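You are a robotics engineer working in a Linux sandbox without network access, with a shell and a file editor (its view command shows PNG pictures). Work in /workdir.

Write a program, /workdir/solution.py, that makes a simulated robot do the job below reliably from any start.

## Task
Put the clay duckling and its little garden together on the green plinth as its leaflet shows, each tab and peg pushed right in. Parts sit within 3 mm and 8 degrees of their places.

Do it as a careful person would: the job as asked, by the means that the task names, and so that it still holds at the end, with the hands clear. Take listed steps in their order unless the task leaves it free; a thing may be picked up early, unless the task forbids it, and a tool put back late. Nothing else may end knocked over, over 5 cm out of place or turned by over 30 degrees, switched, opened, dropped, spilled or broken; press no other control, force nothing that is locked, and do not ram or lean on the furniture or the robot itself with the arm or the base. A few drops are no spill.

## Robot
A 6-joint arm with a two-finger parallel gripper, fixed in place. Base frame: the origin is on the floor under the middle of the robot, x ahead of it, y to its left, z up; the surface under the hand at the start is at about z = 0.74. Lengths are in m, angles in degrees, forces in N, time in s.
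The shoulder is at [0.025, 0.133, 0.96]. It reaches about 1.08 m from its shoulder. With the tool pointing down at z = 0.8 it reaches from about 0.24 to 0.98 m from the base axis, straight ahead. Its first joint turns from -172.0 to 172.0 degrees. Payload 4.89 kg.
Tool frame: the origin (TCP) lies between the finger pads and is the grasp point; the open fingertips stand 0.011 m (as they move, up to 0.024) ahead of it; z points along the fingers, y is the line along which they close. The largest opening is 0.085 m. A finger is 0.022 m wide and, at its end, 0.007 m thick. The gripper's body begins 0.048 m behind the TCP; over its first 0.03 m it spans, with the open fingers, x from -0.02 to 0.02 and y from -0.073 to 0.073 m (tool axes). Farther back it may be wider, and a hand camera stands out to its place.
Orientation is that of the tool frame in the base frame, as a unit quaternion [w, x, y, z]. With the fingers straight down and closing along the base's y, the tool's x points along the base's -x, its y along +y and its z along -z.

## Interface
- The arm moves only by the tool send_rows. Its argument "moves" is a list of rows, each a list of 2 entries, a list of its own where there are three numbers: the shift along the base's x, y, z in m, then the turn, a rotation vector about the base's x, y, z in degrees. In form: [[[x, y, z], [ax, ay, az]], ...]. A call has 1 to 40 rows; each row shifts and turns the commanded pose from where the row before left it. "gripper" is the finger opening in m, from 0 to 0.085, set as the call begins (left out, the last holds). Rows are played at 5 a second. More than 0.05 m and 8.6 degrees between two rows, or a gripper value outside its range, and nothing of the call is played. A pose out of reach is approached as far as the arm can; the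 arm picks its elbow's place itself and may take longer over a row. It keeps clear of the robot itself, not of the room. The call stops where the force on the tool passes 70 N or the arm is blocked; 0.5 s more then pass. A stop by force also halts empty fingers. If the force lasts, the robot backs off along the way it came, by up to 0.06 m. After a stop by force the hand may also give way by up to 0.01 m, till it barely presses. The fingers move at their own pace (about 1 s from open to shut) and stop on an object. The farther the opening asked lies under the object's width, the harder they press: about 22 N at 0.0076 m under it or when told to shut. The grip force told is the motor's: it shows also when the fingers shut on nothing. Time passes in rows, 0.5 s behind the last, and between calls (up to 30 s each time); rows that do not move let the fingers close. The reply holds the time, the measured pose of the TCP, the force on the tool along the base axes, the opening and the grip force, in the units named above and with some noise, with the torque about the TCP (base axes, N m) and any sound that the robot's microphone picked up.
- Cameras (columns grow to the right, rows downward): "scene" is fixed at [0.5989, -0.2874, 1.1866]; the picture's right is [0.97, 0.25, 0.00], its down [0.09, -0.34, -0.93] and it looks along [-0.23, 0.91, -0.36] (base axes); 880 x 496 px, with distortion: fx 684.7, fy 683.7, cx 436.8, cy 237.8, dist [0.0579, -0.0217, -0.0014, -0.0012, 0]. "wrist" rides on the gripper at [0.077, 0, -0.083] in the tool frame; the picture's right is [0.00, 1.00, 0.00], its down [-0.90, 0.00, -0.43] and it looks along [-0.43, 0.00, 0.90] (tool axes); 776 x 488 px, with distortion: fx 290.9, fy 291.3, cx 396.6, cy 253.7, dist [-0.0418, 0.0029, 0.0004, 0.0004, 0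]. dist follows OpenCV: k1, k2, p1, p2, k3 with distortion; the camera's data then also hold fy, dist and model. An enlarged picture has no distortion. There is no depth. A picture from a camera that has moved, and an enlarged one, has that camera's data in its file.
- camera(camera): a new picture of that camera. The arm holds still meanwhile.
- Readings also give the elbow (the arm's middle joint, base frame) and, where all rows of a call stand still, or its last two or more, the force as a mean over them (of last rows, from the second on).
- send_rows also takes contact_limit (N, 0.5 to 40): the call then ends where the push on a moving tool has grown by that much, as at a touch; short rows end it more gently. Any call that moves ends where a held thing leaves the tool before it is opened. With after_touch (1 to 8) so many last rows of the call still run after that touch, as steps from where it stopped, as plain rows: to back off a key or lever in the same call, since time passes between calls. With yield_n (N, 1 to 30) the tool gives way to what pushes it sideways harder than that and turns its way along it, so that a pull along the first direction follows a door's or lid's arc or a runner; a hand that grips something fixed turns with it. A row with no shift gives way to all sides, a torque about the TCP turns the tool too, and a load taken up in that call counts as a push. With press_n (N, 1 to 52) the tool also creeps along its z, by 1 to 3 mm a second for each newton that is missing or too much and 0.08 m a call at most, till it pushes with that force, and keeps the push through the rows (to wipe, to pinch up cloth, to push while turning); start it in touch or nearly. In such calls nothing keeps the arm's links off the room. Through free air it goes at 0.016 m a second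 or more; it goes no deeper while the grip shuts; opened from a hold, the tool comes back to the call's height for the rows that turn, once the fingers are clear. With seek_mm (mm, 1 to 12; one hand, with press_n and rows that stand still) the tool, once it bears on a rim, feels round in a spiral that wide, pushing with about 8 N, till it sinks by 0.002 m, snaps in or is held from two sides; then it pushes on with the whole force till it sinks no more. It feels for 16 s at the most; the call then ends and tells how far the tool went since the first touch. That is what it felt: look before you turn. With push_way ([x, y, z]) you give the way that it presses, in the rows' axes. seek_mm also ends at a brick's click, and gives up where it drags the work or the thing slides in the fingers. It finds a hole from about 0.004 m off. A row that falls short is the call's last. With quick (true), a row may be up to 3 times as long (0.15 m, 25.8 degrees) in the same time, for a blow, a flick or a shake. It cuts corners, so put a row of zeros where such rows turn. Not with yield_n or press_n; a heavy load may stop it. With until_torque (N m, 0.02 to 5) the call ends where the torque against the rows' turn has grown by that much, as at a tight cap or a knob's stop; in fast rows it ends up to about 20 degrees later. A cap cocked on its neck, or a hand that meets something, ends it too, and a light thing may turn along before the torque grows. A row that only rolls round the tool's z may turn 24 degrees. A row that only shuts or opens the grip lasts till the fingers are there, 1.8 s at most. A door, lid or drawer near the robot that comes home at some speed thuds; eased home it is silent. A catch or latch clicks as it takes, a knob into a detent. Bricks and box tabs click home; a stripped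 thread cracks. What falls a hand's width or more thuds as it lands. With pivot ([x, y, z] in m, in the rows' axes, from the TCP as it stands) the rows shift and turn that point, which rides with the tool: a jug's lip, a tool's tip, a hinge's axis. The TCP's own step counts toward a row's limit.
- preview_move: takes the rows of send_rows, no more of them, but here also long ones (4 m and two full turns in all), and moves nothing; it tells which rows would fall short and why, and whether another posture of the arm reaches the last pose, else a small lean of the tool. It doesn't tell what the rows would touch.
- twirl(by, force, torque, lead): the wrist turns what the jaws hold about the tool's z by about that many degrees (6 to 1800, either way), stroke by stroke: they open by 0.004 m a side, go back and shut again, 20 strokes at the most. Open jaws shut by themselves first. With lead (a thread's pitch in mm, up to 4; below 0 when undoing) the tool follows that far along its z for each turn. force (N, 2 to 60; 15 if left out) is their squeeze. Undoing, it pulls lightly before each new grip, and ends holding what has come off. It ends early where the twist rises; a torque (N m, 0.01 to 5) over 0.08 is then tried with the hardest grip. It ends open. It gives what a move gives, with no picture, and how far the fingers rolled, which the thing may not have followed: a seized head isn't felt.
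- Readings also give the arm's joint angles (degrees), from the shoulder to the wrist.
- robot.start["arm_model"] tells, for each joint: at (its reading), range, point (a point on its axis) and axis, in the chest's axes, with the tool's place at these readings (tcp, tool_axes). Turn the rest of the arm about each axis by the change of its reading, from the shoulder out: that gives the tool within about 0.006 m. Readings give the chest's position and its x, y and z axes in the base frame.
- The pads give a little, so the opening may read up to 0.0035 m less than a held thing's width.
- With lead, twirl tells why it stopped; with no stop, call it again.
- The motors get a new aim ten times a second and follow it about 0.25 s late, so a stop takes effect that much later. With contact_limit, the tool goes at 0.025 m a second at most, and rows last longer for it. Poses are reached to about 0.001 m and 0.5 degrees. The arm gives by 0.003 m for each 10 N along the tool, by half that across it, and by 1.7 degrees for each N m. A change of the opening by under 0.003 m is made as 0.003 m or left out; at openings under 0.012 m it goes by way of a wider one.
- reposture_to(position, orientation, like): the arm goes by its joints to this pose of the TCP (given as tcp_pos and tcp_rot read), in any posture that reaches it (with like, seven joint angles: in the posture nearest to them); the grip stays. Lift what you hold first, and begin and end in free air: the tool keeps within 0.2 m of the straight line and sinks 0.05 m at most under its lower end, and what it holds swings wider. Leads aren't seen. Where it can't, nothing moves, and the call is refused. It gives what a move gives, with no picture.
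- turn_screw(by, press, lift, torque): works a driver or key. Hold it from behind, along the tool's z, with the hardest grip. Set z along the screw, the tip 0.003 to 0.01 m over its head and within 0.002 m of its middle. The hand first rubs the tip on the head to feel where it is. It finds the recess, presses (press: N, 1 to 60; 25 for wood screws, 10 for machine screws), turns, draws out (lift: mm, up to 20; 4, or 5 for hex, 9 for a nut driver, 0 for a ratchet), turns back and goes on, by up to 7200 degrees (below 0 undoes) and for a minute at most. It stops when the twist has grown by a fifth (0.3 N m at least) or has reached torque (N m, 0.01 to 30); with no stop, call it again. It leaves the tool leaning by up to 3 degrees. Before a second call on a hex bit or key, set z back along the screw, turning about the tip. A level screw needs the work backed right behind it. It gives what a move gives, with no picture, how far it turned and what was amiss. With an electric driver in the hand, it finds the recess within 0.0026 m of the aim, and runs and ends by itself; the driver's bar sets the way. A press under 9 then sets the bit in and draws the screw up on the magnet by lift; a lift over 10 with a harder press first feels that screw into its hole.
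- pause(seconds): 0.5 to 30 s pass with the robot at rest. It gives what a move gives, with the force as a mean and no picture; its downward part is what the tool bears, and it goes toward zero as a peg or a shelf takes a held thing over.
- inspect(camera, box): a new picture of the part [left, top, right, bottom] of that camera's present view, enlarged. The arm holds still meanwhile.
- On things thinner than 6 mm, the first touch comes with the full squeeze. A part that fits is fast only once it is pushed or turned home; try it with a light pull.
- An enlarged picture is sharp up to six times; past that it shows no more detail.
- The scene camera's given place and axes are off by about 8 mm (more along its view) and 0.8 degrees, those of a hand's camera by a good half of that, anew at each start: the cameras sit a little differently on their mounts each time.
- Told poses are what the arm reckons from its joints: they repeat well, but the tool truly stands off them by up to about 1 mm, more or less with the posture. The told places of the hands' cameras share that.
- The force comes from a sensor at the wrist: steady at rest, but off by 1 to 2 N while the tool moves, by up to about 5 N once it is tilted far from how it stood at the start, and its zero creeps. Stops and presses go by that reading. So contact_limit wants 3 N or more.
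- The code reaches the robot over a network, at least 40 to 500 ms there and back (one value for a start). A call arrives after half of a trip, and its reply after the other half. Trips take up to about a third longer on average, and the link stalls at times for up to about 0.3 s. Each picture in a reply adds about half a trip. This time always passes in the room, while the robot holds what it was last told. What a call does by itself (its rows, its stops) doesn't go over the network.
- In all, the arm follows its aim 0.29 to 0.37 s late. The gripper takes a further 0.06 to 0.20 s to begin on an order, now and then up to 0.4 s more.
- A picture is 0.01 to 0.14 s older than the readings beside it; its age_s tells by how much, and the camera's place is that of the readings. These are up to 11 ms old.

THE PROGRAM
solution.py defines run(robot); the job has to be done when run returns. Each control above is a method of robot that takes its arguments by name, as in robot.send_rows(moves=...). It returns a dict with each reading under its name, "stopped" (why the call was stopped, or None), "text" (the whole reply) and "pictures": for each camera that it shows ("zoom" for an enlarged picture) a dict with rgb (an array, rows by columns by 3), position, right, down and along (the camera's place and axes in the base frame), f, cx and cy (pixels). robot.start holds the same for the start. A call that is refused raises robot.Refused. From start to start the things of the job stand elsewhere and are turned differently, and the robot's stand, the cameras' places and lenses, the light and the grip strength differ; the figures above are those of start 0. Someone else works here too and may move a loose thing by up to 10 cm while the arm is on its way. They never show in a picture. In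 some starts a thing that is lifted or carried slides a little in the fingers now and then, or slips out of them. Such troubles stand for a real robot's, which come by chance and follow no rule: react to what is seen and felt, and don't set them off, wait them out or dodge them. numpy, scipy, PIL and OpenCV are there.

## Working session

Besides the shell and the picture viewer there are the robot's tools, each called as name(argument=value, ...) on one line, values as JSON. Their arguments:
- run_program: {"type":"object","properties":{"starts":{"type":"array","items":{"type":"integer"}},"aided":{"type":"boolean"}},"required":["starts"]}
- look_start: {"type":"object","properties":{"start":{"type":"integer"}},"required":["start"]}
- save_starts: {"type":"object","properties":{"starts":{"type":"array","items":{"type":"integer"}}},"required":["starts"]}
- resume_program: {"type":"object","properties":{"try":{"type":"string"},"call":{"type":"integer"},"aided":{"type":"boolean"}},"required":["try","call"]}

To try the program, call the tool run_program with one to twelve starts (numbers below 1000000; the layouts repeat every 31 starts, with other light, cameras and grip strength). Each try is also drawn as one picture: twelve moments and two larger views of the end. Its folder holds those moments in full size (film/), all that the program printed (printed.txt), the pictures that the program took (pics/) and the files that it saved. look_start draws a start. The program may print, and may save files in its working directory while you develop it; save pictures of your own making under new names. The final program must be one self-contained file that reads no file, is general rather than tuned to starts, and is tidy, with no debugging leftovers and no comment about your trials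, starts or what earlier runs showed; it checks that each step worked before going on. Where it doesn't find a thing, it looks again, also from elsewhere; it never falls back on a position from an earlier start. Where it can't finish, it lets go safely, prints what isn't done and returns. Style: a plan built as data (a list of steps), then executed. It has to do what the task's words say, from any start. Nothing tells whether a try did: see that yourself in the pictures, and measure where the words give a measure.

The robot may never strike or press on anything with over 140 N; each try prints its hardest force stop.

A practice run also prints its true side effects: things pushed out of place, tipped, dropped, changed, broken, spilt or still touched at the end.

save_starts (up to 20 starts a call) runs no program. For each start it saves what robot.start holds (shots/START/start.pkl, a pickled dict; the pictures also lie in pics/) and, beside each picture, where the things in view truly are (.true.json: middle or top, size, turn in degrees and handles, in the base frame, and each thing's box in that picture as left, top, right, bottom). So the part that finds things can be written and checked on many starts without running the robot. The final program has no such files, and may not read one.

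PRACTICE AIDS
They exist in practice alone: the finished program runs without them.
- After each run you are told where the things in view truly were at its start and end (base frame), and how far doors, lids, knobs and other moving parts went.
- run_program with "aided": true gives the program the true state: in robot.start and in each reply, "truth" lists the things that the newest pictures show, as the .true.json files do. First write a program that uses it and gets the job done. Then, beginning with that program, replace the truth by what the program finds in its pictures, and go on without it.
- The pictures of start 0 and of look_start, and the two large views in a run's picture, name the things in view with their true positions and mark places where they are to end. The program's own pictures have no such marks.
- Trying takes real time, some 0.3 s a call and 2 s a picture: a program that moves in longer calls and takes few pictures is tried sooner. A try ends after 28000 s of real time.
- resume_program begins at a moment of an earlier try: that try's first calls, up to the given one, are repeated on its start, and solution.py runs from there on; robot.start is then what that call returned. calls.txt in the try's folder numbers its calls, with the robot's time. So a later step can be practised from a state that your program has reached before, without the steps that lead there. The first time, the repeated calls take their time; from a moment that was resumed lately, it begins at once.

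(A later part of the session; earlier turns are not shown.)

```bash
cd /workdir && cat src/i_shop.py src/b0_paint.py
```

```text
# ---------------------------------------------------------------- the workplace as the robot knows it

def gaze(target, directions, distance, rights):
    """Tool poses whose camera sees the target from those directions, a little above the fingers."""
    own = frames(Y, LENS[:3, :3] @ [0, -0.18, 1], LENS[:3, 3])
    return frames(rights, -directions, target + directions * distance) @ inv(own)


class Workplace:
    """Keeps track of where everything is, moves the arm through it and looks at it.

    The hold is the held part's pose in the tool frame; done has the part of each finished step by the step's name.
    The more setbacks there have been in a step, the more the places to look from are varied.
    """
    SURVEY = [(0.26, -0.17), (0.26, 0.09), (0.02, 0.09), (-0.21, 0.11), (-0.21, -0.16), (0.02, -0.17)]
    HUB = np.array([0.08, -0.28, 0])

    def __init__(self, robot):
        self.robot, self.arm = robot, Arm(robot)
        self.mounts, self.gains = {'wrist': np.eye(4), 'scene': np.eye(4)}, {'wrist': 1.0, 'scene': 1.0}
        self.scene_pose = View(robot.start['pictures']['scene']).told
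        self.mat = self.leaflet = self.plinth = self.held = self.hold = None
        self.blocks, self.loose, self.done = [], [], {}
        self.calibrated, self.outdated, self.setbacks = False, True, 0
        self.chance = np.random.default_rng(0)

    @property
    def built(self):
        return list(self.done.values())

    def on_mat(self, xs, ys, zs=(0,)):
        """The points of a grid that is given in the mat's frame."""
        return apply(self.mat.pose, np.array([*itertools.product(xs, ys, zs)]))

    def carried(self):
        """The held part, where it is now."""
        self.held.pose = self.arm.pose @ self.hold
        return self.held

    # ------------------------------------------------------------ moving

    def obstacles(self, but=()):
        """All that stands in the way but those things; till the plinth is found, the table counts as covered."""
        boxes = [(self.mat.pose, *corners) for corners in FURNITURE]
        balls = [rim(T, low * [1, 1, 0], high * [0.6, 1, 1], 0.015) for T, low, high in boxes[2:4]]
        if self.plinth is None:
            boxes += [(self.mat.pose, np.array([-1, -0.35, -1]), np.array([1, 1, 0.13])),
                      (self.mat.pose, np.array([-0.25, 0.2, -1]), np.array([1, 1, 0.28]))]
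            return Obstacles(TABLE, boxes, balls)
        sheet = (self.leaflet.pose, np.array([-0.212, -0.003, -0.01]), np.array([0.212, 0.12, 0.303]))
        slabs = [(t.pose, t.part.shape.corners[0].min(0), t.part.shape.corners[0].max(0) - BRUSH * Z)
                 for t in [self.plinth, *self.blocks]]
        post = np.array([[x, 10, z, 4.6] for x in (-2.2, 2.2) for z in range(24, POST_TOP - 1, 5)]) * MM
        balls += [rim(sheet[0] @ turn(X, 90), [-0.212, -0.01, -0.1], [0.212, 0.303, 0.003], 0.012)]
        balls += [rim(*slab, 0.006) for slab in slabs] + [moved(post, self.plinth.pose)]
        balls += [moved(t.part.beads + [0, 0, 0, 0 if t.near else MM], t.pose)
                  for t in self.built + self.loose if t not in but]
        return Obstacles(TABLE - BRUSH, boxes + [sheet] + slabs, balls)

    def held_beads(self):
        return None if self.held is None else moved(self.held.part.beads, self.hold)

    def go(self, T, opening=None):
        """Takes the tool to a pose by a free path, with the fingers set on the way."""
        widest = max(self.arm.opening, opening or 0)
        path = route(self.arm.aim, T, self.obstacles(), apply(self.mat.pose, self.HUB), widest, self.held_beads())
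        if path is None:
            raise Setback('there is no free path')
        self.arm.play(path, **({} if opening is None else {'gripper': opening}))

    # ------------------------------------------------------------ looking

    def hand(self):
        """The hand and the arm behind it, as a thing that blocks the sight."""
        opening, chain = self.arm.opening, posture(np.nan_to_num(joints_for(self.arm.pose[None])))[1][0]
        links = zip(apply(inv(self.arm.pose), ARM_BALLS[:, :4] @ chain) / MM, ARM_BALLS[:, 4] / MM)
        pieces = [*corners(hand_boxes(opening - 1.5 * MM, fingertip(opening) + MM)) / MM,
                  prism((80, 80, -330), (80, 80, -95)), *[blob(centre, radius, 30) for centre, radius in links]]
        return Thing(Part('hand', 'dark', [('dark', piece) for piece in pieces]), self.arm.pose)

    def picture(self, camera, point=None, half=None):
        """A new view; given a point, enlarged to show half a picture's height (m) round it."""
        start = self.robot.start['pictures'][camera]
        size = np.array(start['rgb'].shape[1::-1])
        low, high = np.zeros(2), size
        if point is not None:
            told = self.arm.pose @ LENS if camera == 'wrist' else self.scene_pose
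            local = apply(inv(told @ self.mounts[camera]), point)
            extent = np.clip(half / local[2] * start['f'] * size / size[1], size / 14, size / 2)
            middle = np.clip(local[:2] / local[2] * start['f'] + [start['cx'], start['cy']], extent, size - extent)
            low, high = middle - extent, middle + extent
        box = np.clip([low, high], 0, size).round(1).ravel().tolist()
        picture = self.robot.inspect(camera=camera, box=box)['pictures']['zoom']
        view = View(picture, self.mounts[camera], self.gains[camera], (0.3 if camera == 'wrist' else 0.8) * MM)
        view.hand = self.hand()
        if self.held is not None:
            self.carried()
        self.screen([view])
        return view

    def screen(self, views):
        """Tells the views what may hide things, and which of their pixels show open ground."""
        fixed = [t for t in [self.leaflet, self.plinth, *self.blocks, self.held] if t is not None]
        for view in views:
            view.screens = [view.hand, *fixed, *self.built, *self.loose]
            if self.leaflet is not None:
                pixels = np.stack(np.meshgrid(*[np.arange(1.5, n, 4) for n in view.size]), -1)
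                floor = view.on_level(pixels, TABLE).reshape(-1, 3)
                free = box_gap(apply(inv(self.mat.pose), floor), *WORK_AREA) < 0
                for thing in [view.hand, self.leaflet, *self.built, *self.loose]:
                    free[free] = ~thing.hides(view.eye, floor[free])
                free = cv2.erode(free.reshape(pixels.shape[:2]).astype(np.uint8), np.ones((3, 3)))
                view.ground = cv2.resize(free, tuple(view.size), interpolation=cv2.INTER_NEAREST) > 0

    def view_from_near(self, target, distance, half=None, tilt=20, others=(), but=None, turned=False):
        """Goes where the hand's camera sees the target well and unlike the other views, and takes a picture."""
        tilts, azimuths, rolls = map(np.ravel, np.meshgrid([1, 12, 24, 36, 48], range(0, 360, 24), range(0, 360, 24)))
        directions = heading(azimuths) * np.sin(np.radians(tilts))[:, None] + np.outer(np.cos(np.radians(tilts)), Z)
        T = gaze(target, directions, distance, heading(rolls))
        q = joints_for(T)
        gap = self.obstacles().gap(T, 0.085, held=self.held_beads())
        cost = abs(tilts - tilt) / 40 + np.nan_to_num(abs(q - joints_for(self.arm.aim)).max(1)) / 200
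        cost += np.where((gap > 12 * MM) & (spare_range(q) > 4), 0, 100) + np.maximum(1 - spare_range(q) / 15, 0)
        cost += self.chance.random(len(T)) * min(self.setbacks, 5) * 0.4
        for view in others:
            cost += 2.5 * np.maximum(1 - np.degrees(np.arccos(directions @ unit(view.eye - target) * 0.999)) / 48, 0)
            cost += turned * np.maximum(T[:, :3, 1] @ view.pose[:3, 0], 0) * 3
        if self.plinth is not None:
            ring = target + 12 * MM * np.vstack([heading(np.arange(0, 360, 60)), 0 * Z])
            for direction in np.unique(directions, axis=0):
                eye = target + distance * direction
                behind = ring - np.outer((ring[:, 2] - TABLE) / direction[2], direction) + (ring - target) / 1.5
                bad = self.leaflet.hides(eye, behind) | (box_gap(apply(inv(self.mat.pose), behind), *WORK_AREA) > 0)
                hidden = np.any([t.hides(eye, ring) for t in [self.leaflet, self.plinth, *self.blocks, *self.built,
                                                             *self.loose] if t is not but], axis=0)
                cost[(directions == direction).all(1)] += 2 * hidden.mean() + 1.5 * bad.mean()
        if cost.min() >= 100:
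            raise Setback('no place to look from')
        self.go(T[cost.argmin()], None if self.held else 0.085)
        return self.picture('wrist', None if half is None else target, half)

    def find_mat(self):
        """Finds the mat from where the arm stands, then again from above it."""
        def seen_in(views, cell):
            mat = locate(MAT, views, np.zeros(3), 1.3, cell)
            if mat.score > 0.12:
                self.mat = Thing(MAT, mat.pose @ turn(Z, 180 * (mat.pose[:3, 1] @ mat.pose[:3, 3] < 0)))
            return mat.score > 0.12

        for _ in range(4):
            if seen_in([self.picture('scene'), self.picture('wrist')], 8 * MM):
                above = [self.view_from_near(apply(self.mat.pose, np.array([0.05, -0.05, 0])), 0.44, tilt=0)]
                self.balance('wrist', above)
                if seen_in(above, 6 * MM):
                    return fit([self.mat], [UPRIGHT], above, (20, 12, 8, 5, 3))
            else:
                at = self.arm.aim[:3, 3]
                self.arm.line(shift(0.04 * Z - 0.15 * at * [1, 1, 0]) @ turn(Z, 20, at) @ self.arm.aim)
        raise Setback('the mat is not to be seen')

    def balance(self, camera, views):
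        """Sets a camera's colours by the bare wood in front of the mat."""
        wood = self.on_mat(np.arange(-0.28, 0.5, 0.02), (-0.2, -0.26, -0.32))
        pixels = [view.project(wood) for view in views]
        samples = np.vstack([view.colours(at[None])[0][view.shows(at)] for view, at in zip(views, pixels)])
        samples = samples[likeness(hue_of(samples), PAINT_NAMES.index('wood')) > 0.3]
        if len(samples) > 20:
            light = samples.sum(1)
            gain = WOOD / np.median(samples / light[:, None], 0) / np.median(light)
            self.gains[camera] *= gain
            for view in views:
                view.rgb *= gain

    def find_fixtures(self, views):
        """Finds the mat, the leaflet, the blocks and the plinth."""
        fit([self.mat], [UPRIGHT], views, (30, 20, 10, 5, 3, 2))
        guesses = [Thing(LEAFLET, self.mat.pose @ shift([x, 0.165, 0]) @ LEAN) for x in np.arange(-0.02, 0.24, 0.03)]
        for guess in guesses:
            fit([guess], [(30, 2, 2)], views[:4], (20, 14, 9, 5, 3))
        self.leaflet = max(guesses, key=lambda guess: guess.score)
        self.screen(views)
        blocks = [locate(block, views, self.mat.middle - 0.1 * self.mat.pose[:3, 0], 0.36, 4 * MM) for block in BLOCKS]
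        self.blocks = blocks
        plinth = locate(PLINTH, views, self.mat.middle, 0.4, 4 * MM)
        guesses = [Thing(PLINTH, plinth.pose @ turn(Z, a)) for a in (0, 180)]
        if BODY.name in self.done:
            guesses = [min(guesses, key=lambda guess: turn_between(guess.pose, self.plinth.pose))]
        for view in views:
            view.screens = [view.hand, self.leaflet]
        for guess in blocks + guesses:
            fit([guess], [UPRIGHT], views, (8, 5, 3, 2, 1.5))
        plinth = max(guesses, key=lambda guess: guess.score)
        if plinth.score < 0.3:
            raise Setback('the plinth is not to be seen')
        self.plinth = self.plinth or plinth
        self.move(self.plinth, plinth.pose)
        self.screen(views)

    def move(self, fixture, T):
        """Notes a new pose of a block, or of the plinth with all that is built on it."""
        change = T @ inv(fixture.pose)
        for thing in [fixture, *self.built] if fixture is self.plinth else [fixture]:
            thing.pose = change @ thing.pose

    def follow(self, fixture, views):
        """Brings the pose of the plinth or a block up to date; tells whether the views show it near where it was."""
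        noted, trials = fixture.pose, []
        starts = [(0 * X, (1.5, 0.05, 1), ())] + [(way, (6, 0.05, 4), (8, 6)) for way in (X, -X, Y, -Y)]
        for way, leeway, farther in starts:
            fixture.pose = noted @ shift(6 * MM * way)
            fit([fixture], [leeway], views, (*farther, 4, 3, 2, 1.2, 0.8))
            trials.append((fixture.score * (0.9 if farther else 1), fixture.pose))
            if trials[0][0] > 0.7:
                break
        fixture.pose, (fixture.score, found) = noted, max(trials, key=lambda trial: trial[0])
        if fixture.score > 0.5:
            self.move(fixture, found)
        return fixture.score > 0.5

    def calibrate(self, views):
        """Corrects the mounts of both cameras against the plinth and the other fixtures."""
        near = []
        for _ in range(4):
            near.append(self.view_from_near(self.plinth.middle - 0.03 * Z, 0.3, 0.1, 30, near, self.plinth, True))
        fixtures = [self.plinth, self.mat, *self.blocks]
        fit(fixtures, [(10, 0.1, 2)] * len(fixtures), views + near, (10, 7, 5, 3, 2, 1.5, 1, 0.8), mount=(6, 0.6, 0.6))
        self.mounts['wrist'] = near[0].mount
        scene = [self.picture('scene')]
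        self.balance('scene', scene)
        fit([self.mat], [STILL], scene, (45, 35, 25, 18, 12, 8), mount=(10, 0.8, 0.8))
        self.mounts['scene'] = scene[0].mount
        scene.append(self.picture('scene', self.plinth.middle, 0.1))
        fit(fixtures, [STILL] * len(fixtures), scene, (10, 7, 5, 3, 2, 1.5, 1), mount=(8, 0.5, 0.5))
        self.mounts['scene'] = scene[0].mount

    def survey(self):
        """Looks over the whole table from above and notes everything on it anew."""
        if not self.calibrated:
            self.arm.unfold()
            self.find_mat()
        jitter = self.chance.uniform(-0.015, 0.015, (len(self.SURVEY), 2)) * min(self.setbacks, 4)
        places = np.pad(self.SURVEY + jitter, ((0, 0), (0, 1)))
        views = [self.view_from_near(place, 0.36, tilt=0) for place in apply(self.mat.pose, places)]
        self.loose = []
        if not self.calibrated:
            self.balance('wrist', views)
        self.find_fixtures(views)
        if not self.calibrated:
            self.take_stock(views, self.mat.middle, 1.0, 2)
            self.calibrate(views)
            self.calibrated, self.loose = True, []
        self.take_stock(views, self.mat.middle, 1.0, 4)
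        self.outdated = False

    def take_stock(self, views, centre, radius, tries):
        """Finds and lists the loose parts within a radius of a point; those that the views can't show stay as noted."""
        def showing(point):
            usable = [v for v in views if v.shows(v.project(point), 12) and not v.screened(point[None])[0]]
            return sorted(usable, key=lambda v: np.linalg.norm((v.eye - point)[:2]))[:3]

        def landing(view, pixel):
            low, high = (view.on_level(pixel, TABLE + height) for height in (14 * MM, 33 * MM))
            return high if any(t.hides(view.eye, low[None])[0] for t in [self.plinth, *self.blocks]) else low

        def add(paint, point, guesses=()):
            seen = showing(point)
            thing = identify(paint, seen, point, tries, guesses) if seen else None
            if thing is None:
                return
            thing.near = len(seen) > 1 and max(pixel_size(v, point) for v in seen) < 0.5 * MM
            if thing.score > (0.3 if thing.near else 0.2) and not any(
                    other.part.shape.depth(apply(inv(other.pose), thing.middle[None]))[0] < 0
                    for other in self.loose + self.built):
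                found.append(thing)
                self.loose.append(thing)
                self.screen(views)

        former, found = [t for t in self.loose if np.linalg.norm((t.middle - centre)[:2]) < radius], []
        self.loose = [t for t in self.loose if t not in former]
        self.screen(views)
        for thing in sorted(former, key=lambda t: -t.part.shape.radius):
            if len(showing(thing.middle)) < 2:
                self.loose.append(thing)
                self.screen(views)
            else:
                add(thing.part.paint, thing.middle, [thing])
        for paint in dict.fromkeys(part.paint for part in sorted(LOOSE_PARTS, key=lambda p: -p.shape.radius)):
            tried = []
            while True:
                spots = [(area * pixel_size(view, point) ** 2 * view.rays(at)[2] ** 2, point) for view in views
                         for at, area in blots(view, paint) for point in [landing(view, at)]
                         if np.linalg.norm((point - centre)[:2]) < radius
                         and all(np.linalg.norm(point - other) > 8 * MM for other in tried)]
                if not spots:
                    break
                tried.append(max(spots, key=lambda spot: spot[0])[1])
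                add(paint, tried[-1])
            due = sum(step.part.paint == paint and step.name not in self.done for step in PLAN)
            surplus = sorted((t for t in self.loose if t.part.paint == paint), key=lambda t: -t.score)[due:]
            self.loose = [t for t in self.loose if t not in surplus or t.score > 0.45]
        return [t for t in found if t in self.loose]

    def examine(self, thing):
        """Near views of a thing from different sides, with the fixtures in them brought up to date."""
        views = []
        for _ in range(4 if thing.part.ball else 2):
            views.append(self.view_from_near(thing.middle, 0.21, 0.075, 24, views, thing))
        for fixture in [self.plinth, *self.blocks]:
            if fixture.part.shape.depth(apply(inv(fixture.pose), thing.middle[None]))[0] < 0.05:
                self.follow(fixture, views)
        return views

    def find(self, part, point):
        """The loose part of that kind nearest to a point, freshly seen from near."""
        suspects = [t for t in self.loose if t.part is part or (self.setbacks and t.part.paint == part.paint)]
        for suspect in sorted(suspects, key=lambda t: (t.part is not part, np.linalg.norm(t.middle - point))):
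            for _ in range(3):
                noted = suspect.middle
                views = self.examine(suspect)
                found = [t for t in self.take_stock(views, noted, 0.06, 20) if t.part is part and t.score > 0.42]
                if not found:
                    break
                suspect = min(found, key=lambda t: np.linalg.norm(t.middle - noted))
                if np.linalg.norm(suspect.middle - noted) < 0.02:
                    if part.ball:
                        swivel(suspect, views, 2 * MM)
                    return suspect
        self.outdated = True
        raise Setback(f'no {part.name} is to be seen')


# ---------------------------------------------------------------- colours

# (red - green, blue - green) as shares of the sum of the three, and how far they stray
PAINTS = {
    'white': ((0.041, -0.043), 0.028), 'wood': ((0.106, -0.117), 0.040), 'green': ((-0.080, -0.210), 0.045),
    'orange': ((0.345, -0.222), 0.065), 'red': ((0.500, -0.022), 0.085), 'yellow': ((0.156, -0.370), 0.070),
    'blue': ((-0.126, 0.142), 0.055), 'pink': ((0.228, 0.030), 0.055), 'mint': ((-0.078, -0.047), 0.035),
    'purple': ((0.148, 0.190), 0.075), 'leaf': ((-0.210, -0.295), 0.090), 'belly': ((0.090, -0.240), 0.050),
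    'cream': ((0.062, -0.080), 0.035), 'mat': ((-0.205, -0.015), 0.055), 'block': ((0.148, -0.125), 0.040),
    'dark': ((0, 0), 10.0),
}
PAINT_NAMES = list(PAINTS)
PAINT_HUE = np.array([hue for hue, _ in PAINTS.values()])
PAINT_SPREAD = np.array([spread for _, spread in PAINTS.values()])
WOOD = np.float32([147, 111, 73])  # the table's colour in a balanced picture


def hue_of(rgb):
    total = rgb.sum(-1, keepdims=True) + 6
    return (rgb[..., [0, 2]] - rgb[..., 1:2]) / total


def likeness(hue, paint):
    """How much the hues look like the paints (given by number), from 0 to 1."""
    off = ((hue - PAINT_HUE[paint]) ** 2).sum(-1) / PAINT_SPREAD[paint] ** 2
    return 1 / (1 + off * off / 4)


def painted(hue, paint):
    """Where the hues look like that paint, and more so than like any ground that they may lie on."""
    off = {p: np.linalg.norm(hue - np.float32(PAINTS[p][0]), axis=-1) for p in {paint, 'wood', 'block', 'mat', 'green'}}
    return (off[paint] < 1.5 * PAINTS[paint][1]) & (off[paint] <= np.min(list(off.values()), axis=0))
```

```bash
cd /workdir && cat src/k_build.py
```

```text
# ---------------------------------------------------------------- handling the parts

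def lying(part, attitude, spot):
    """The part's pose in that attitude, with its middle over a spot and its lowest point on the table."""
    T = pose(attitude[:3, :3])
    middle = apply(T, part.shape.middle)
    return shift([spot[0] - middle[0], spot[1] - middle[1], TABLE - apply(T, part.shape.points)[:, 2].min()]) @ T


class Handler(Workplace):
    """Chooses grips, takes parts, sees how they sit in the fingers and lays them down.

    The retreat is the pose to draw back to if something goes wrong in a narrow place.  Spurned are the grips that went
    wrong in this step; detours counts how often in a row its part was laid down to be gripped anew, strokes how often
    it was raked.
    """
    PIVOTS = [np.eye(4)] + [turn(Y, a) for a in (-30, -14, 14, 30)] + [turn(a, b) for a in (X, Z) for b in (-14, 14)]

    def __init__(self, robot):
        super().__init__(robot)
        self.grasp = self.width = self.lay_up = self.retreat = None
        self.spurned, self.detours, self.strokes = [], 0, 0

    def host(self, step):
        return next(t for t in [self.plinth, *self.built] if t.part is step.host)

    def goals(self, step):
        """All poses in which the step's part sits right."""
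        return self.host(step).pose @ step.seat @ step.part.turns

    # ------------------------------------------------------------ planning

    def clearings(self, thing):
        """The three roomiest spots on the table, where the robot's mast is not in the arm's way."""
        spots = self.on_mat(np.arange(-0.16, 0.29, 0.04), np.arange(-0.26, 0.01, 0.04))
        room = self.obstacles([thing]).room(spots + 0.01 * Z)
        merit, chosen = np.minimum(room, 0.13) - 0.1 * np.linalg.norm(spots - self.on_mat([0.08], [-0.16]), axis=1), []
        merit -= 0.004 * np.maximum(12 - past_mast(joints_for(frames(np.tile(Y, (len(spots), 1)), -Z, spots))), 0)
        for _ in range(3):
            chosen.append(spots[merit.argmax()])
            merit[np.linalg.norm(spots - chosen[-1], axis=1) < 0.06] -= 0.03
        return chosen

    def onward_costs(self, step, laid, obstacles):
        """For poses of the step's part on the table that differ only in place and heading: the cost of going on."""
        things = [Thing(step.part, T) for T in laid[:24:8]]
        picked = [picks(thing, pinches(thing, step.part.grip), obstacles, self.spurned) for thing in things]
        grasp = best_grasp([*map(np.concatenate, zip(*picked))], self.goals(step), 0, step.depth, obstacles)
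        if grasp is None:
            return np.full(len(laid), 40.0)
        T = laid @ grasp.pose
        gap = obstacles.gap(T, grasp.width, grasp.slack, STANDOFF)
        costs = awkwardness(T) + awkwardness(T @ shift(-STANDOFF * Z)) + tightness(gap)
        return np.minimum(grasp.cost + costs - min(costs.min(), 40), 40)

    def stages(self, thing, up, step=None):
        """Poses for laying down a part that lay with that side up, and what each costs with a view to the step.

        Stood on the tip of its stem, a part would topple and roll away.
        """
        part, obstacles, spots = thing.part, self.obstacles([thing]), self.clearings(thing)
        due = step is not None and part is step.part
        rests = [min(part.turns[:, :3, :3] @ rest, key=lambda r: angle(r, up)) for rest in part.rests]
        goals, costs = [], []
        for rest in [up] + [rest for rest in rests if due and angle(rest, up) > 8]:
            attitudes = [turn(Z, yaw) @ align(rest, Z) for yaw in range(0, 360, 15)]
            laid = np.array([lying(part, attitude, spot) for spot in spots for attitude in attitudes])
            onward = self.onward_costs(step, laid, obstacles) if due else np.zeros(len(laid))
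            onward += 1.5 * (rest is not up) + 10 * (len(part.stems) > 0 and rest[2] > 0.95)
            for short in [0] + [a for a in (15, 30, 45, 60) if a < angle(rest, up) - 30]:
                tipped = turn(np.cross(up, rest), short) if short else np.eye(4)
                poses = np.array([lying(part, T @ tipped, apply(T, part.shape.middle)) for T in laid])
                for drop in (0, 3, 8):
                    goals.append(shift(drop * MM * Z) @ poses)
                    costs.append(onward + drop / 2 + short / 4)
        return np.concatenate(goals), np.concatenate(costs)

    def grasp_for(self, thing, step, bearable):
        """The best grip on a thing: for the step's seat, or for laying it where it is handier or out of the way.

        Laying it down may cost only so much more than the handiest pose would.
        """
        obstacles, options, toll = self.obstacles([thing]), [], 1 + 4 * self.detours
        stages = cache(lambda: self.stages(thing, thing.pose[2, :3], step))

        def within(cost):
            return any(grasp and grasp.cost < cost for grasp in options)

        def staged(picked):
            goals, costs = stages()
            grasp = best_grasp(picked, goals, costs + toll, 0, obstacles)
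            return grasp if grasp and grasp.cost < costs.min() + toll + bearable else None

        picked = picks(thing, pinches(thing, thing.part.grip), obstacles, self.spurned)
        if thing.part is step.part:
            options.append(best_grasp(picked, self.goals(step), 0, step.depth, obstacles))
        if len(picked[0]) and not within(toll + 3):
            options.append(staged(picked))
        if not within(toll + 9):
            options.append(staged(picks(thing, makeshifts(thing), obstacles, self.spurned)))
        return min(filter(None, options), key=lambda grasp: grasp.cost, default=None)

    @staticmethod
    def hand_room(points, obstacles):
        """How far the hand, over points on the table, is from tall things and from the end of its easy reach."""
        return np.minimum(obstacles.room(points + 0.1 * Z), EASY_REACH - np.hypot(*(points - SHOULDER).T[:2]))

    def stroke_for(self, thing):
        """The best stroke of the fingertips that draws a thing toward more room: where it begins, and its way."""
        obstacles, options = self.obstacles([thing]), []
        ways = np.vstack([length * heading(np.arange(0, 360, 15)) for length in (0.025, 0.05)])
        tracks = [*thing.middle[:2], TABLE + 0.01] + np.multiply.outer(np.linspace(0, 1, 5), ways)
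        low, high = np.swapaxes([(obstacles.room(at), self.hand_room(at, obstacles)) for at in tracks], 0, 1)
        room = np.minimum(low, high / 2)
        gain = (room[-1] - room[0]) * (low.min(0) > min(low[0, 0] - MM, 0.015))
        for k in np.argsort(-gain)[:6]:
            T, cost = raking_pose(thing, ways[k], obstacles, self.chance)
            if gain[k] > 4 * MM and cost < np.inf:
                options.append((cost - gain[k] / (4 * MM), T, ways[k]))
        return min(options, key=lambda option: option[0])[1:] if options else None

    def choose(self, wanted, step):
        """What to move, with a grip or else a stroke: the wanted thing, or a neighbour in the fingers' way."""
        nearest = sorted(self.loose, key=lambda t: np.linalg.norm(t.middle - wanted.middle))
        for bearable, thing in itertools.product((28, np.inf), nearest):
            if np.linalg.norm(thing.middle - wanted.middle) < 0.08:
                grasp = self.grasp_for(thing, step, bearable)
                cornered = self.hand_room(thing.middle[None], self.obstacles([thing]))[0] < 0.03
                poor = not grasp or (cornered and grasp.risk > 5.5 and grasp.cost > 10 + 4 * self.strokes)
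                stroke = self.stroke_for(thing) if poor else None
                if grasp or stroke:
                    return thing, grasp, stroke
        raise Setback(f'the {wanted.part.name} cannot be gripped')

    def as_held(self, goals, surcharges, depth):
        """The best of the goals for the part as it sits in the hand."""
        held = np.array([inv(self.hold)]), np.array([self.width]), np.zeros(1), np.zeros(1)
        return best_grasp(held, goals, surcharges, depth, self.obstacles(), allowance=1.5 * MM)

    # ------------------------------------------------------------ taking and laying down

    def ground_under(self, thing):
        """The height of the flat top that the thing lies on."""
        tops = [t.pose[2, 3] + t.part.shape.corners[0][:, 2].max() for t in [self.plinth, *self.blocks]
                if t.part.shape.depth(apply(inv(t.pose), (thing.middle * [1, 1, 0] + (TABLE + 0.01) * Z)[None]))[0] < 0]
        return max(tops, default=TABLE)

    def rake(self, thing, T, way):
        """Sets the shut fingertips down behind a part, or on its back, and draws it along the table."""
        above = shift((apply(thing.pose, thing.part.shape.points)[:, 2].max() - TABLE + 5 * MM) * Z) @ T
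        self.go(above @ shift(-0.015 * Z), 0)
        self.retreat, self.arm.tare, thing.near = self.arm.aim, self.arm.force, False
        self.arm.line(above, 0.004, contact_limit=3)
        self.arm.feel(-Z, (self.arm.pose - T)[2, 3] + 2 * MM, 2)
        self.arm.move_by(way, 0.003, touching=True, contact_limit=8)
        self.arm.move_by((self.retreat - self.arm.aim)[2, 3] * Z, 0.008)
        self.retreat, self.strokes = None, self.strokes + 1

    def holding(self):
        """Whether the fingers stand on something about as wide as was planned."""
        return max(self.grasp.width - 6 * MM, 2.5 * MM) < self.arm.opening < self.grasp.width + 3 * MM

    def take(self, thing, grasp):
        """Grips the part where a last look shows it; the fingertips feel for the ground if they come near to it."""
        T, noted, name = thing.pose @ grasp.pose, thing.middle, thing.part.name
        self.grasp, self.lay_up, clearness = grasp, thing.pose[2, :3], thing.score
        self.go(T @ shift(-STANDOFF * Z), grasp.width + grasp.slack)
        fit([thing], [(1, 2, 3)], [self.picture('wrist', noted, 0.045)], (3, 2, 1.5, 1, 0.7))
        if thing.score < 0.4 * clearness or np.linalg.norm(thing.middle - noted) > 3 * MM:
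            raise Setback(f'the {name} is not where it was')
        T = shift((thing.middle - noted) * [1, 1, 0]) @ T
        self.retreat, self.arm.tare = self.arm.aim, self.arm.force
        self.arm.line(T @ shift(-1.5 * MM * Z), 0.004, contact_limit=4)
        if np.linalg.norm((self.arm.pose - T)[:3, 3]) > 4 * MM:
            raise Setback(f'the fingers met something beside the {name}')
        self.arm.line(T, touching=True)
        spare = hand_bottom(T[None], np.array([grasp.width]), grasp.slack)[0] - self.ground_under(thing)
        if spare < 2 * MM:
            self.arm.feel(-Z, max(spare, 0) + 2.5 * MM, 1.2)
            borne = (self.arm.force - self.arm.tare)[2]
            self.arm.move_by((max(spare, 0) + 0.3 * MM * borne) * Z, touching=True)
        self.arm.grip(grasp.width - SQUEEZE)
        if not self.holding():
            self.arm.grip(grasp.width + grasp.slack)
            raise Setback(f'the fingers missed the {name}')
        self.loose.remove(thing)
        self.held, self.hold = thing, inv(self.arm.pose) @ thing.pose
        self.width = np.clip(grasp.width, self.arm.opening, self.arm.opening + 2 * MM)

    def lift(self):
        """Lifts the held part clear and sees how it sits in the hand."""
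        lifts = np.array([shift(0.03 * Z) @ self.arm.aim, self.arm.aim @ shift(-STANDOFF * Z)])
        gaps = self.obstacles().gap(lifts, self.width, held=self.held_beads())
        self.arm.line(lifts[np.minimum(gaps, 6 * MM).argmax()], 0.006)
        self.retreat = None
        if not self.see_hold():
            raise Setback(f'the {self.held.part.name} has turned in the fingers')

    def see_hold(self, views=None):
        """Finds the held part in the views, even if it has turned or slid a little; tells whether that worked."""
        views = views or [self.picture('wrist', self.carried().middle, 0.045)]
        held, trials = self.held, []
        for pivot in self.PIVOTS:
            held.pose = self.arm.pose @ pivot @ self.hold
            fit([held], [(2, 10, 10)], views, (4, 3, 2, 1.5, 1, 0.7))
            trials.append((held.evidence + (0 if trials else 3 * MM), held.score, held.pose))
        _, held.score, held.pose = max(trials, key=lambda trial: trial[0])
        seen = held.score > 0.24 and self.holding()
        if seen:
            self.note_hold()
        return seen

    def note_hold(self):
        """Takes over the pose in which the held part was seen; a turn that doesn't show stays as it was."""
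        hold = inv(self.arm.pose) @ self.held.pose
        if self.held.part.blind:
            hold[:3, :3] = (align(self.hold[:3, 2], hold[:3, 2]) @ self.hold)[:3, :3]
        self.hold = hold
        self.carried()

    def read_socket(self):
        """Shows the held part's underside to the fixed camera and notes how the socket in it is turned."""
        camera = View(self.robot.start['pictures']['scene'], self.mounts['scene'])
        spots = self.on_mat((-0.1, 0, 0.1, 0.2), (-0.25, -0.15), (0.09, 0.14, 0.2))
        spots = spots[camera.shows(camera.project(spots), 40)]
        k, tilt, aside, spin = map(np.ravel, np.meshgrid(range(len(spots)), np.radians([55, 65, 75, 85]),
                                                         range(-30, 31, 15), np.radians(range(0, 360, 20))))
        sight = unit(camera.eye - spots[k])
        under = heading(bearing(sight.T) + aside) * np.sin(tilt)[:, None] - np.outer(np.cos(tilt), Z)
        across = np.outer(np.cos(spin), Z) + np.sin(spin)[:, None] * np.cross(Z, under)
        T = frames(across, -under, spots[k]) @ inv(self.hold)
        cost = 6 * (1 - (under * sight).sum(1)) + 3 * spots[k, 2] + np.linalg.norm(camera.eye - spots[k], axis=1)
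        cost += awkwardness(T) + np.nan_to_num(abs(joints_for(T) - joints_for(self.arm.aim)).max(1)) / 200
        cost += self.chance.random(len(T)) * min(self.setbacks, 5) * 0.4
        cost[self.obstacles().gap(T, self.width, held=self.held_beads()) < 15 * MM] = np.inf
        if not np.isfinite(cost).any():
            raise Setback(f'there is no place to show the {self.held.part.name}')
        self.go(T[cost.argmin()])
        view = self.picture('scene', self.carried().middle, 0.04)
        fit([self.held], [(5, 2, 2)], [view], (7, 5, 3, 2, 1))
        yaw = socket_turn(self.held, view)
        if yaw is None:
            raise Setback(f'the socket of the {self.held.part.name} is not to be seen')
        socket = inv(self.arm.pose @ self.hold) @ self.held.pose @ turn(Z, yaw)
        self.hold = self.hold @ turn(Z, bearing(socket[:3, 0]))

    def let_go(self):
        """Opens the fingers a little and draws them back; gives the part, which is loose again."""
        thing, self.held, self.retreat = self.carried(), None, None
        self.loose.append(thing)
        roomy = self.obstacles([thing]).gap(self.arm.pose[None], self.width, 2 * LETTING_GO, STANDOFF)[0] > MM
        self.arm.grip(self.width + LETTING_GO * (1 + roomy))
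        self.arm.line(self.arm.aim @ shift(-STANDOFF * Z), 0.008)
        return thing

    def lay_down(self, step=None):
        """Lays the held part on a free spot: as it suits the step best, or else just as it was taken."""
        grasp = step and self.as_held(*self.stages(self.held, self.lay_up, step), 0)
        stride = 0.004 if grasp else 0.002
        if not grasp:
            self.hold = inv(self.grasp.pose)
            grasp = self.as_held(*self.stages(self.held, self.lay_up), 0)
        if not grasp:
            raise Setback(f'there is no place to lay the {self.held.part.name}')
        T = grasp.goal @ grasp.pose
        self.go(shift(0.025 * Z) @ T)
        self.retreat, self.arm.tare = self.arm.aim, self.arm.force
        self.arm.line(shift(3 * MM * Z) @ T, stride, contact_limit=3)
        self.arm.feel(-Z, (self.arm.pose - T)[2, 3] + 2.5 * MM, 1.0)
        self.let_go().near = False

    def regain(self, step=None):
        """Draws back from a narrow place and empties the hand; looks over the table if a part or the plinth is lost."""
        retreat, self.retreat = self.retreat, None
        if retreat is not None or self.held is not None:
            self.arm.line(self.arm.aim if retreat is None else retreat, 0.005)
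        if self.held is not None and self.arm.opening < max(self.grasp.width - SQUEEZE, 0) + MM:
            self.held, self.outdated = None, True
        if self.outdated:
            self.survey()
        if self.held is not None:
            self.lay_down(step if self.see_hold() else None)


# ---------------------------------------------------------------- building

class Builder(Handler):
    """Carries out steps: finds the part, takes it, grips it anew if need be, sets it in and checks its seat."""
    ATTEMPTS = 30
    FUMBLES = [np.eye(4), *[shift(way * MM) for way in (1.6 * Y, -1.6 * Y, 2 * X, -2 * X)], turn(Z, 7), turn(Z, -7)]
    ASKEW = 14

    def seat_error(self, step, thing):
        """How far the part stands out of its seat, how far beside it (m), and by what angle it is turned."""
        seat = self.goals(step)[0]
        x, y, z = apply(inv(seat), thing.middle) - apply(min(step.part.turns, key=lambda S: turn_between(
            seat @ S, thing.pose)), step.part.shape.middle)
        return z, np.hypot(x, y), step.part.turn_between(thing.pose, seat)

    def seated(self, step, thing):
        out, beside, turned = self.seat_error(step, thing)
        return thing.score > 0.35 and abs(out) < 2.3 * MM and beside < 3 * MM and turned < self.ASKEW

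    def sight(self, point):
        """Views of a point on the model from both cameras, with the plinth's pose brought up to date."""
        lower = 0.65 * point + 0.35 * apply(self.plinth.pose, 22 * MM * Z)
        views = [self.picture('wrist', point, 0.06), self.picture('scene', lower, 0.09)]
        if not self.follow(self.plinth, views):
            self.outdated = True
            raise Setback('the plinth is not where it was')
        return views

    def compare(self, step, thing, views):
        """Fits a part and its host together."""
        host = self.host(step)
        fit([thing, host], [(1.5, 6, 6), (0.5, 0.05, 0.3) if host is self.plinth else (1, 0.5, 3)], views,
            (2, 1.5, 1, 0.7, 0.6))
        if thing.part.ball:
            swivel(thing, views, 5 * MM)

    def sits(self, step, thing, views):
        """Whether the views, or else two more from near, show the part in its seat."""
        noted = inv(self.plinth.pose) @ thing.pose
        self.compare(step, thing, views)
        if not self.seated(step, thing):
            views = self.examine(thing)
            thing.pose = self.plinth.pose @ noted
            self.compare(step, thing, views)
        return self.seated(step, thing)

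    def before_hole(self, step, distance, fumble=np.eye(4)):
        """The tool's pose that holds the part so far before its hole."""
        attitude = self.carried().pose
        goal = min(self.goals(step), key=lambda goal: turn_between(goal, attitude))
        if step.part.round:
            goal = pose((align(attitude[:3, 2], goal[:3, 2]) @ attitude)[:3, :3], goal[:3, 3])
        return goal @ fumble @ shift((step.depth + distance) * Z) @ inv(self.hold)

    def seating(self, step):
        """How the part, as it sits in the hand, gets to its seat, or so near that it slides home."""
        grasp = self.as_held(self.goals(step) @ shift(2 * MM * Z), 0, step.depth - 2 * MM)
        if not grasp:
            raise Setback(f'the {step.part.name} cannot be set in as it is held')
        return grasp

    def line_up(self, step):
        """Brings the held part before its hole, looking at both from above and twice from near."""
        grasp = self.seating(step)
        approach = inv(self.plinth.pose) @ grasp.goal @ shift((step.depth + APPROACH) * Z) @ grasp.pose
        above = np.array([shift(height * Z) @ self.plinth.pose @ approach for height in (0.06, 0.03, 0)])
        self.go(above[np.minimum(self.obstacles().gap(above, self.width, held=self.held_beads()), 8 * MM).argmax()])
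        self.sight(apply(grasp.goal, step.depth * Z))
        self.go(self.plinth.pose @ approach)
        self.retreat = self.arm.aim
        for distance in (5 * MM, 2 * MM):
            views = self.sight(self.carried().pose[:3, 3])
            if not self.see_hold(views):
                raise Setback(f'the {step.part.name} has turned in the fingers')
            self.compare(step, self.held, views)
            self.note_hold()
            self.seating(step)
            self.arm.line(self.before_hole(step, distance), 0.004, contact_limit=4)

    def way_in(self, step):
        """The direction of the step's hole, and how hard to push along it without shoving the plinth (N)."""
        inward = -self.goals(step)[0][:3, 2]
        return inward, 7 if inward[2] < -0.9 else 3.2

    def enter(self, step):
        """Feels the held part into the mouth of its hole; if it meets the rim, it is tried a little to each side."""
        (inward, push), way = self.way_in(step), min(step.depth + 2 * MM, 9.5 * MM)
        self.arm.tare = self.arm.force
        for fumble in self.FUMBLES:
            if fumble is not self.FUMBLES[0]:
                self.arm.line(self.before_hole(step, 2 * MM, fumble))
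            gone = self.arm.feel(inward, way, push)
            if gone > way - 2.2 * MM:
                return
            self.arm.move_by(-(gone + 2 * MM) * inward)
        raise Setback(f'the {step.part.name} does not go in')

    def press_home(self, step):
        """Pushes the held part along its hole till it bears."""
        def way_left():
            return self.seat_error(step, self.carried())[0]

        inward, push = self.way_in(step)
        if way_left() > 15 * MM:
            self.arm.move_by((way_left() - 4 * MM) * inward, 0.005, touching=True, contact_limit=push)
        self.arm.feel(inward, way_left() + 4 * MM, push)
        if way_left() > min(6 * MM, step.depth / 2):
            raise Setback(f'the {step.part.name} does not go right in')

    def attempt(self, step):
        """Makes one move toward the step's end; gives the part once it sits."""
        wanted = self.find(step.part, self.goals(step)[0][:3, 3])
        if self.seated(step, wanted):
            return wanted
        thing, grasp, stroke = self.choose(wanted, step)
        if stroke:
            return self.rake(thing, *stroke)
        out, beside, turned = self.seat_error(step, thing)
        in_hole = thing is wanted and out < step.depth - 2 * MM and beside < 5 * MM
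        self.take(thing, grasp)
        outward, way = -self.way_in(step)[0], step.depth - out + 6 * MM
        if in_hole:
            self.retreat = shift(way * outward) @ self.arm.aim
        if not in_hole or turned > self.ASKEW:
            if in_hole:
                self.arm.feel(outward, way, 12)
            self.lift()
            if np.linalg.norm((grasp.goal - self.goals(step)[0])[:3, 3]) > 0.02:
                self.detours += thing is wanted
                self.spurned.append(grasp.pose)
                return self.lay_down(step)
            if thing.part.blind:
                self.read_socket()
            self.line_up(step)
            self.enter(step)
        self.press_home(step)
        self.let_go()
        if not self.sits(step, thing, self.sight(thing.middle)):
            raise Setback(f'the {step.part.name} does not sit right')
        return thing

    def carry_out(self, step):
        """Tries a step till its part sits; tells whether it does.  Whatever goes wrong counts as a setback."""
        self.setbacks, self.detours, self.strokes, self.spurned = 0, 0, 0, []
        for _ in range(self.ATTEMPTS):
            try:
                self.regain(step)
                self.grasp = None
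                thing = self.attempt(step)
            except Exception as setback:
                print(f'{step.name}: {setback}')
                self.setbacks, self.detours = self.setbacks + 1, 0
                self.spurned += [self.grasp.pose] if self.grasp else []
                continue
            if thing is not None:
                self.loose.remove(thing)
                self.done[step.name] = thing
                return True
        return False

    def review(self):
        """Looks the model over from all sides; a part that has come loose counts as not set in."""
        views = []
        for _ in range(4):
            views.append(self.view_from_near(self.plinth.middle, 0.27, 0.1, 36, views, self.plinth))
        self.follow(self.plinth, views)
        for step in reversed(PLAN):
            threaded = step.depth > 20 * MM
            if not threaded and not self.sits(step, self.done[step.name], views):
                print(f'{step.name}: it has come loose')
                self.loose.append(self.done.pop(step.name))

    def withdraw(self):
        """Lays down what the hand holds and takes it up and away from the model."""
        self.outdated = False
        self.regain()
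        if self.mat is not None:
            self.view_from_near(apply(self.mat.pose, self.HUB), 0.36, tilt=0)

    def persist(self, action):
        """Does what isn't a step, with a few tries."""
        for _ in range(3):
            try:
                return action()
            except Exception as setback:
                print(setback)
                self.setbacks += 1

    def open_steps(self):
        return [step for step in PLAN if step.name not in self.done]

    def build(self):
        """Carries out the open steps in their order; tells whether all worked."""
        return all(self.carry_out(step) for step in self.open_steps())


def run(robot):
    builder = Builder(robot)
    if builder.build():
        builder.persist(builder.review)
        builder.build()
    builder.persist(builder.withdraw)
    missing = [step.name for step in builder.open_steps()]
    print(f"Not done: {', '.join(missing)}." if missing else 'The duckling and its garden are built.')
```

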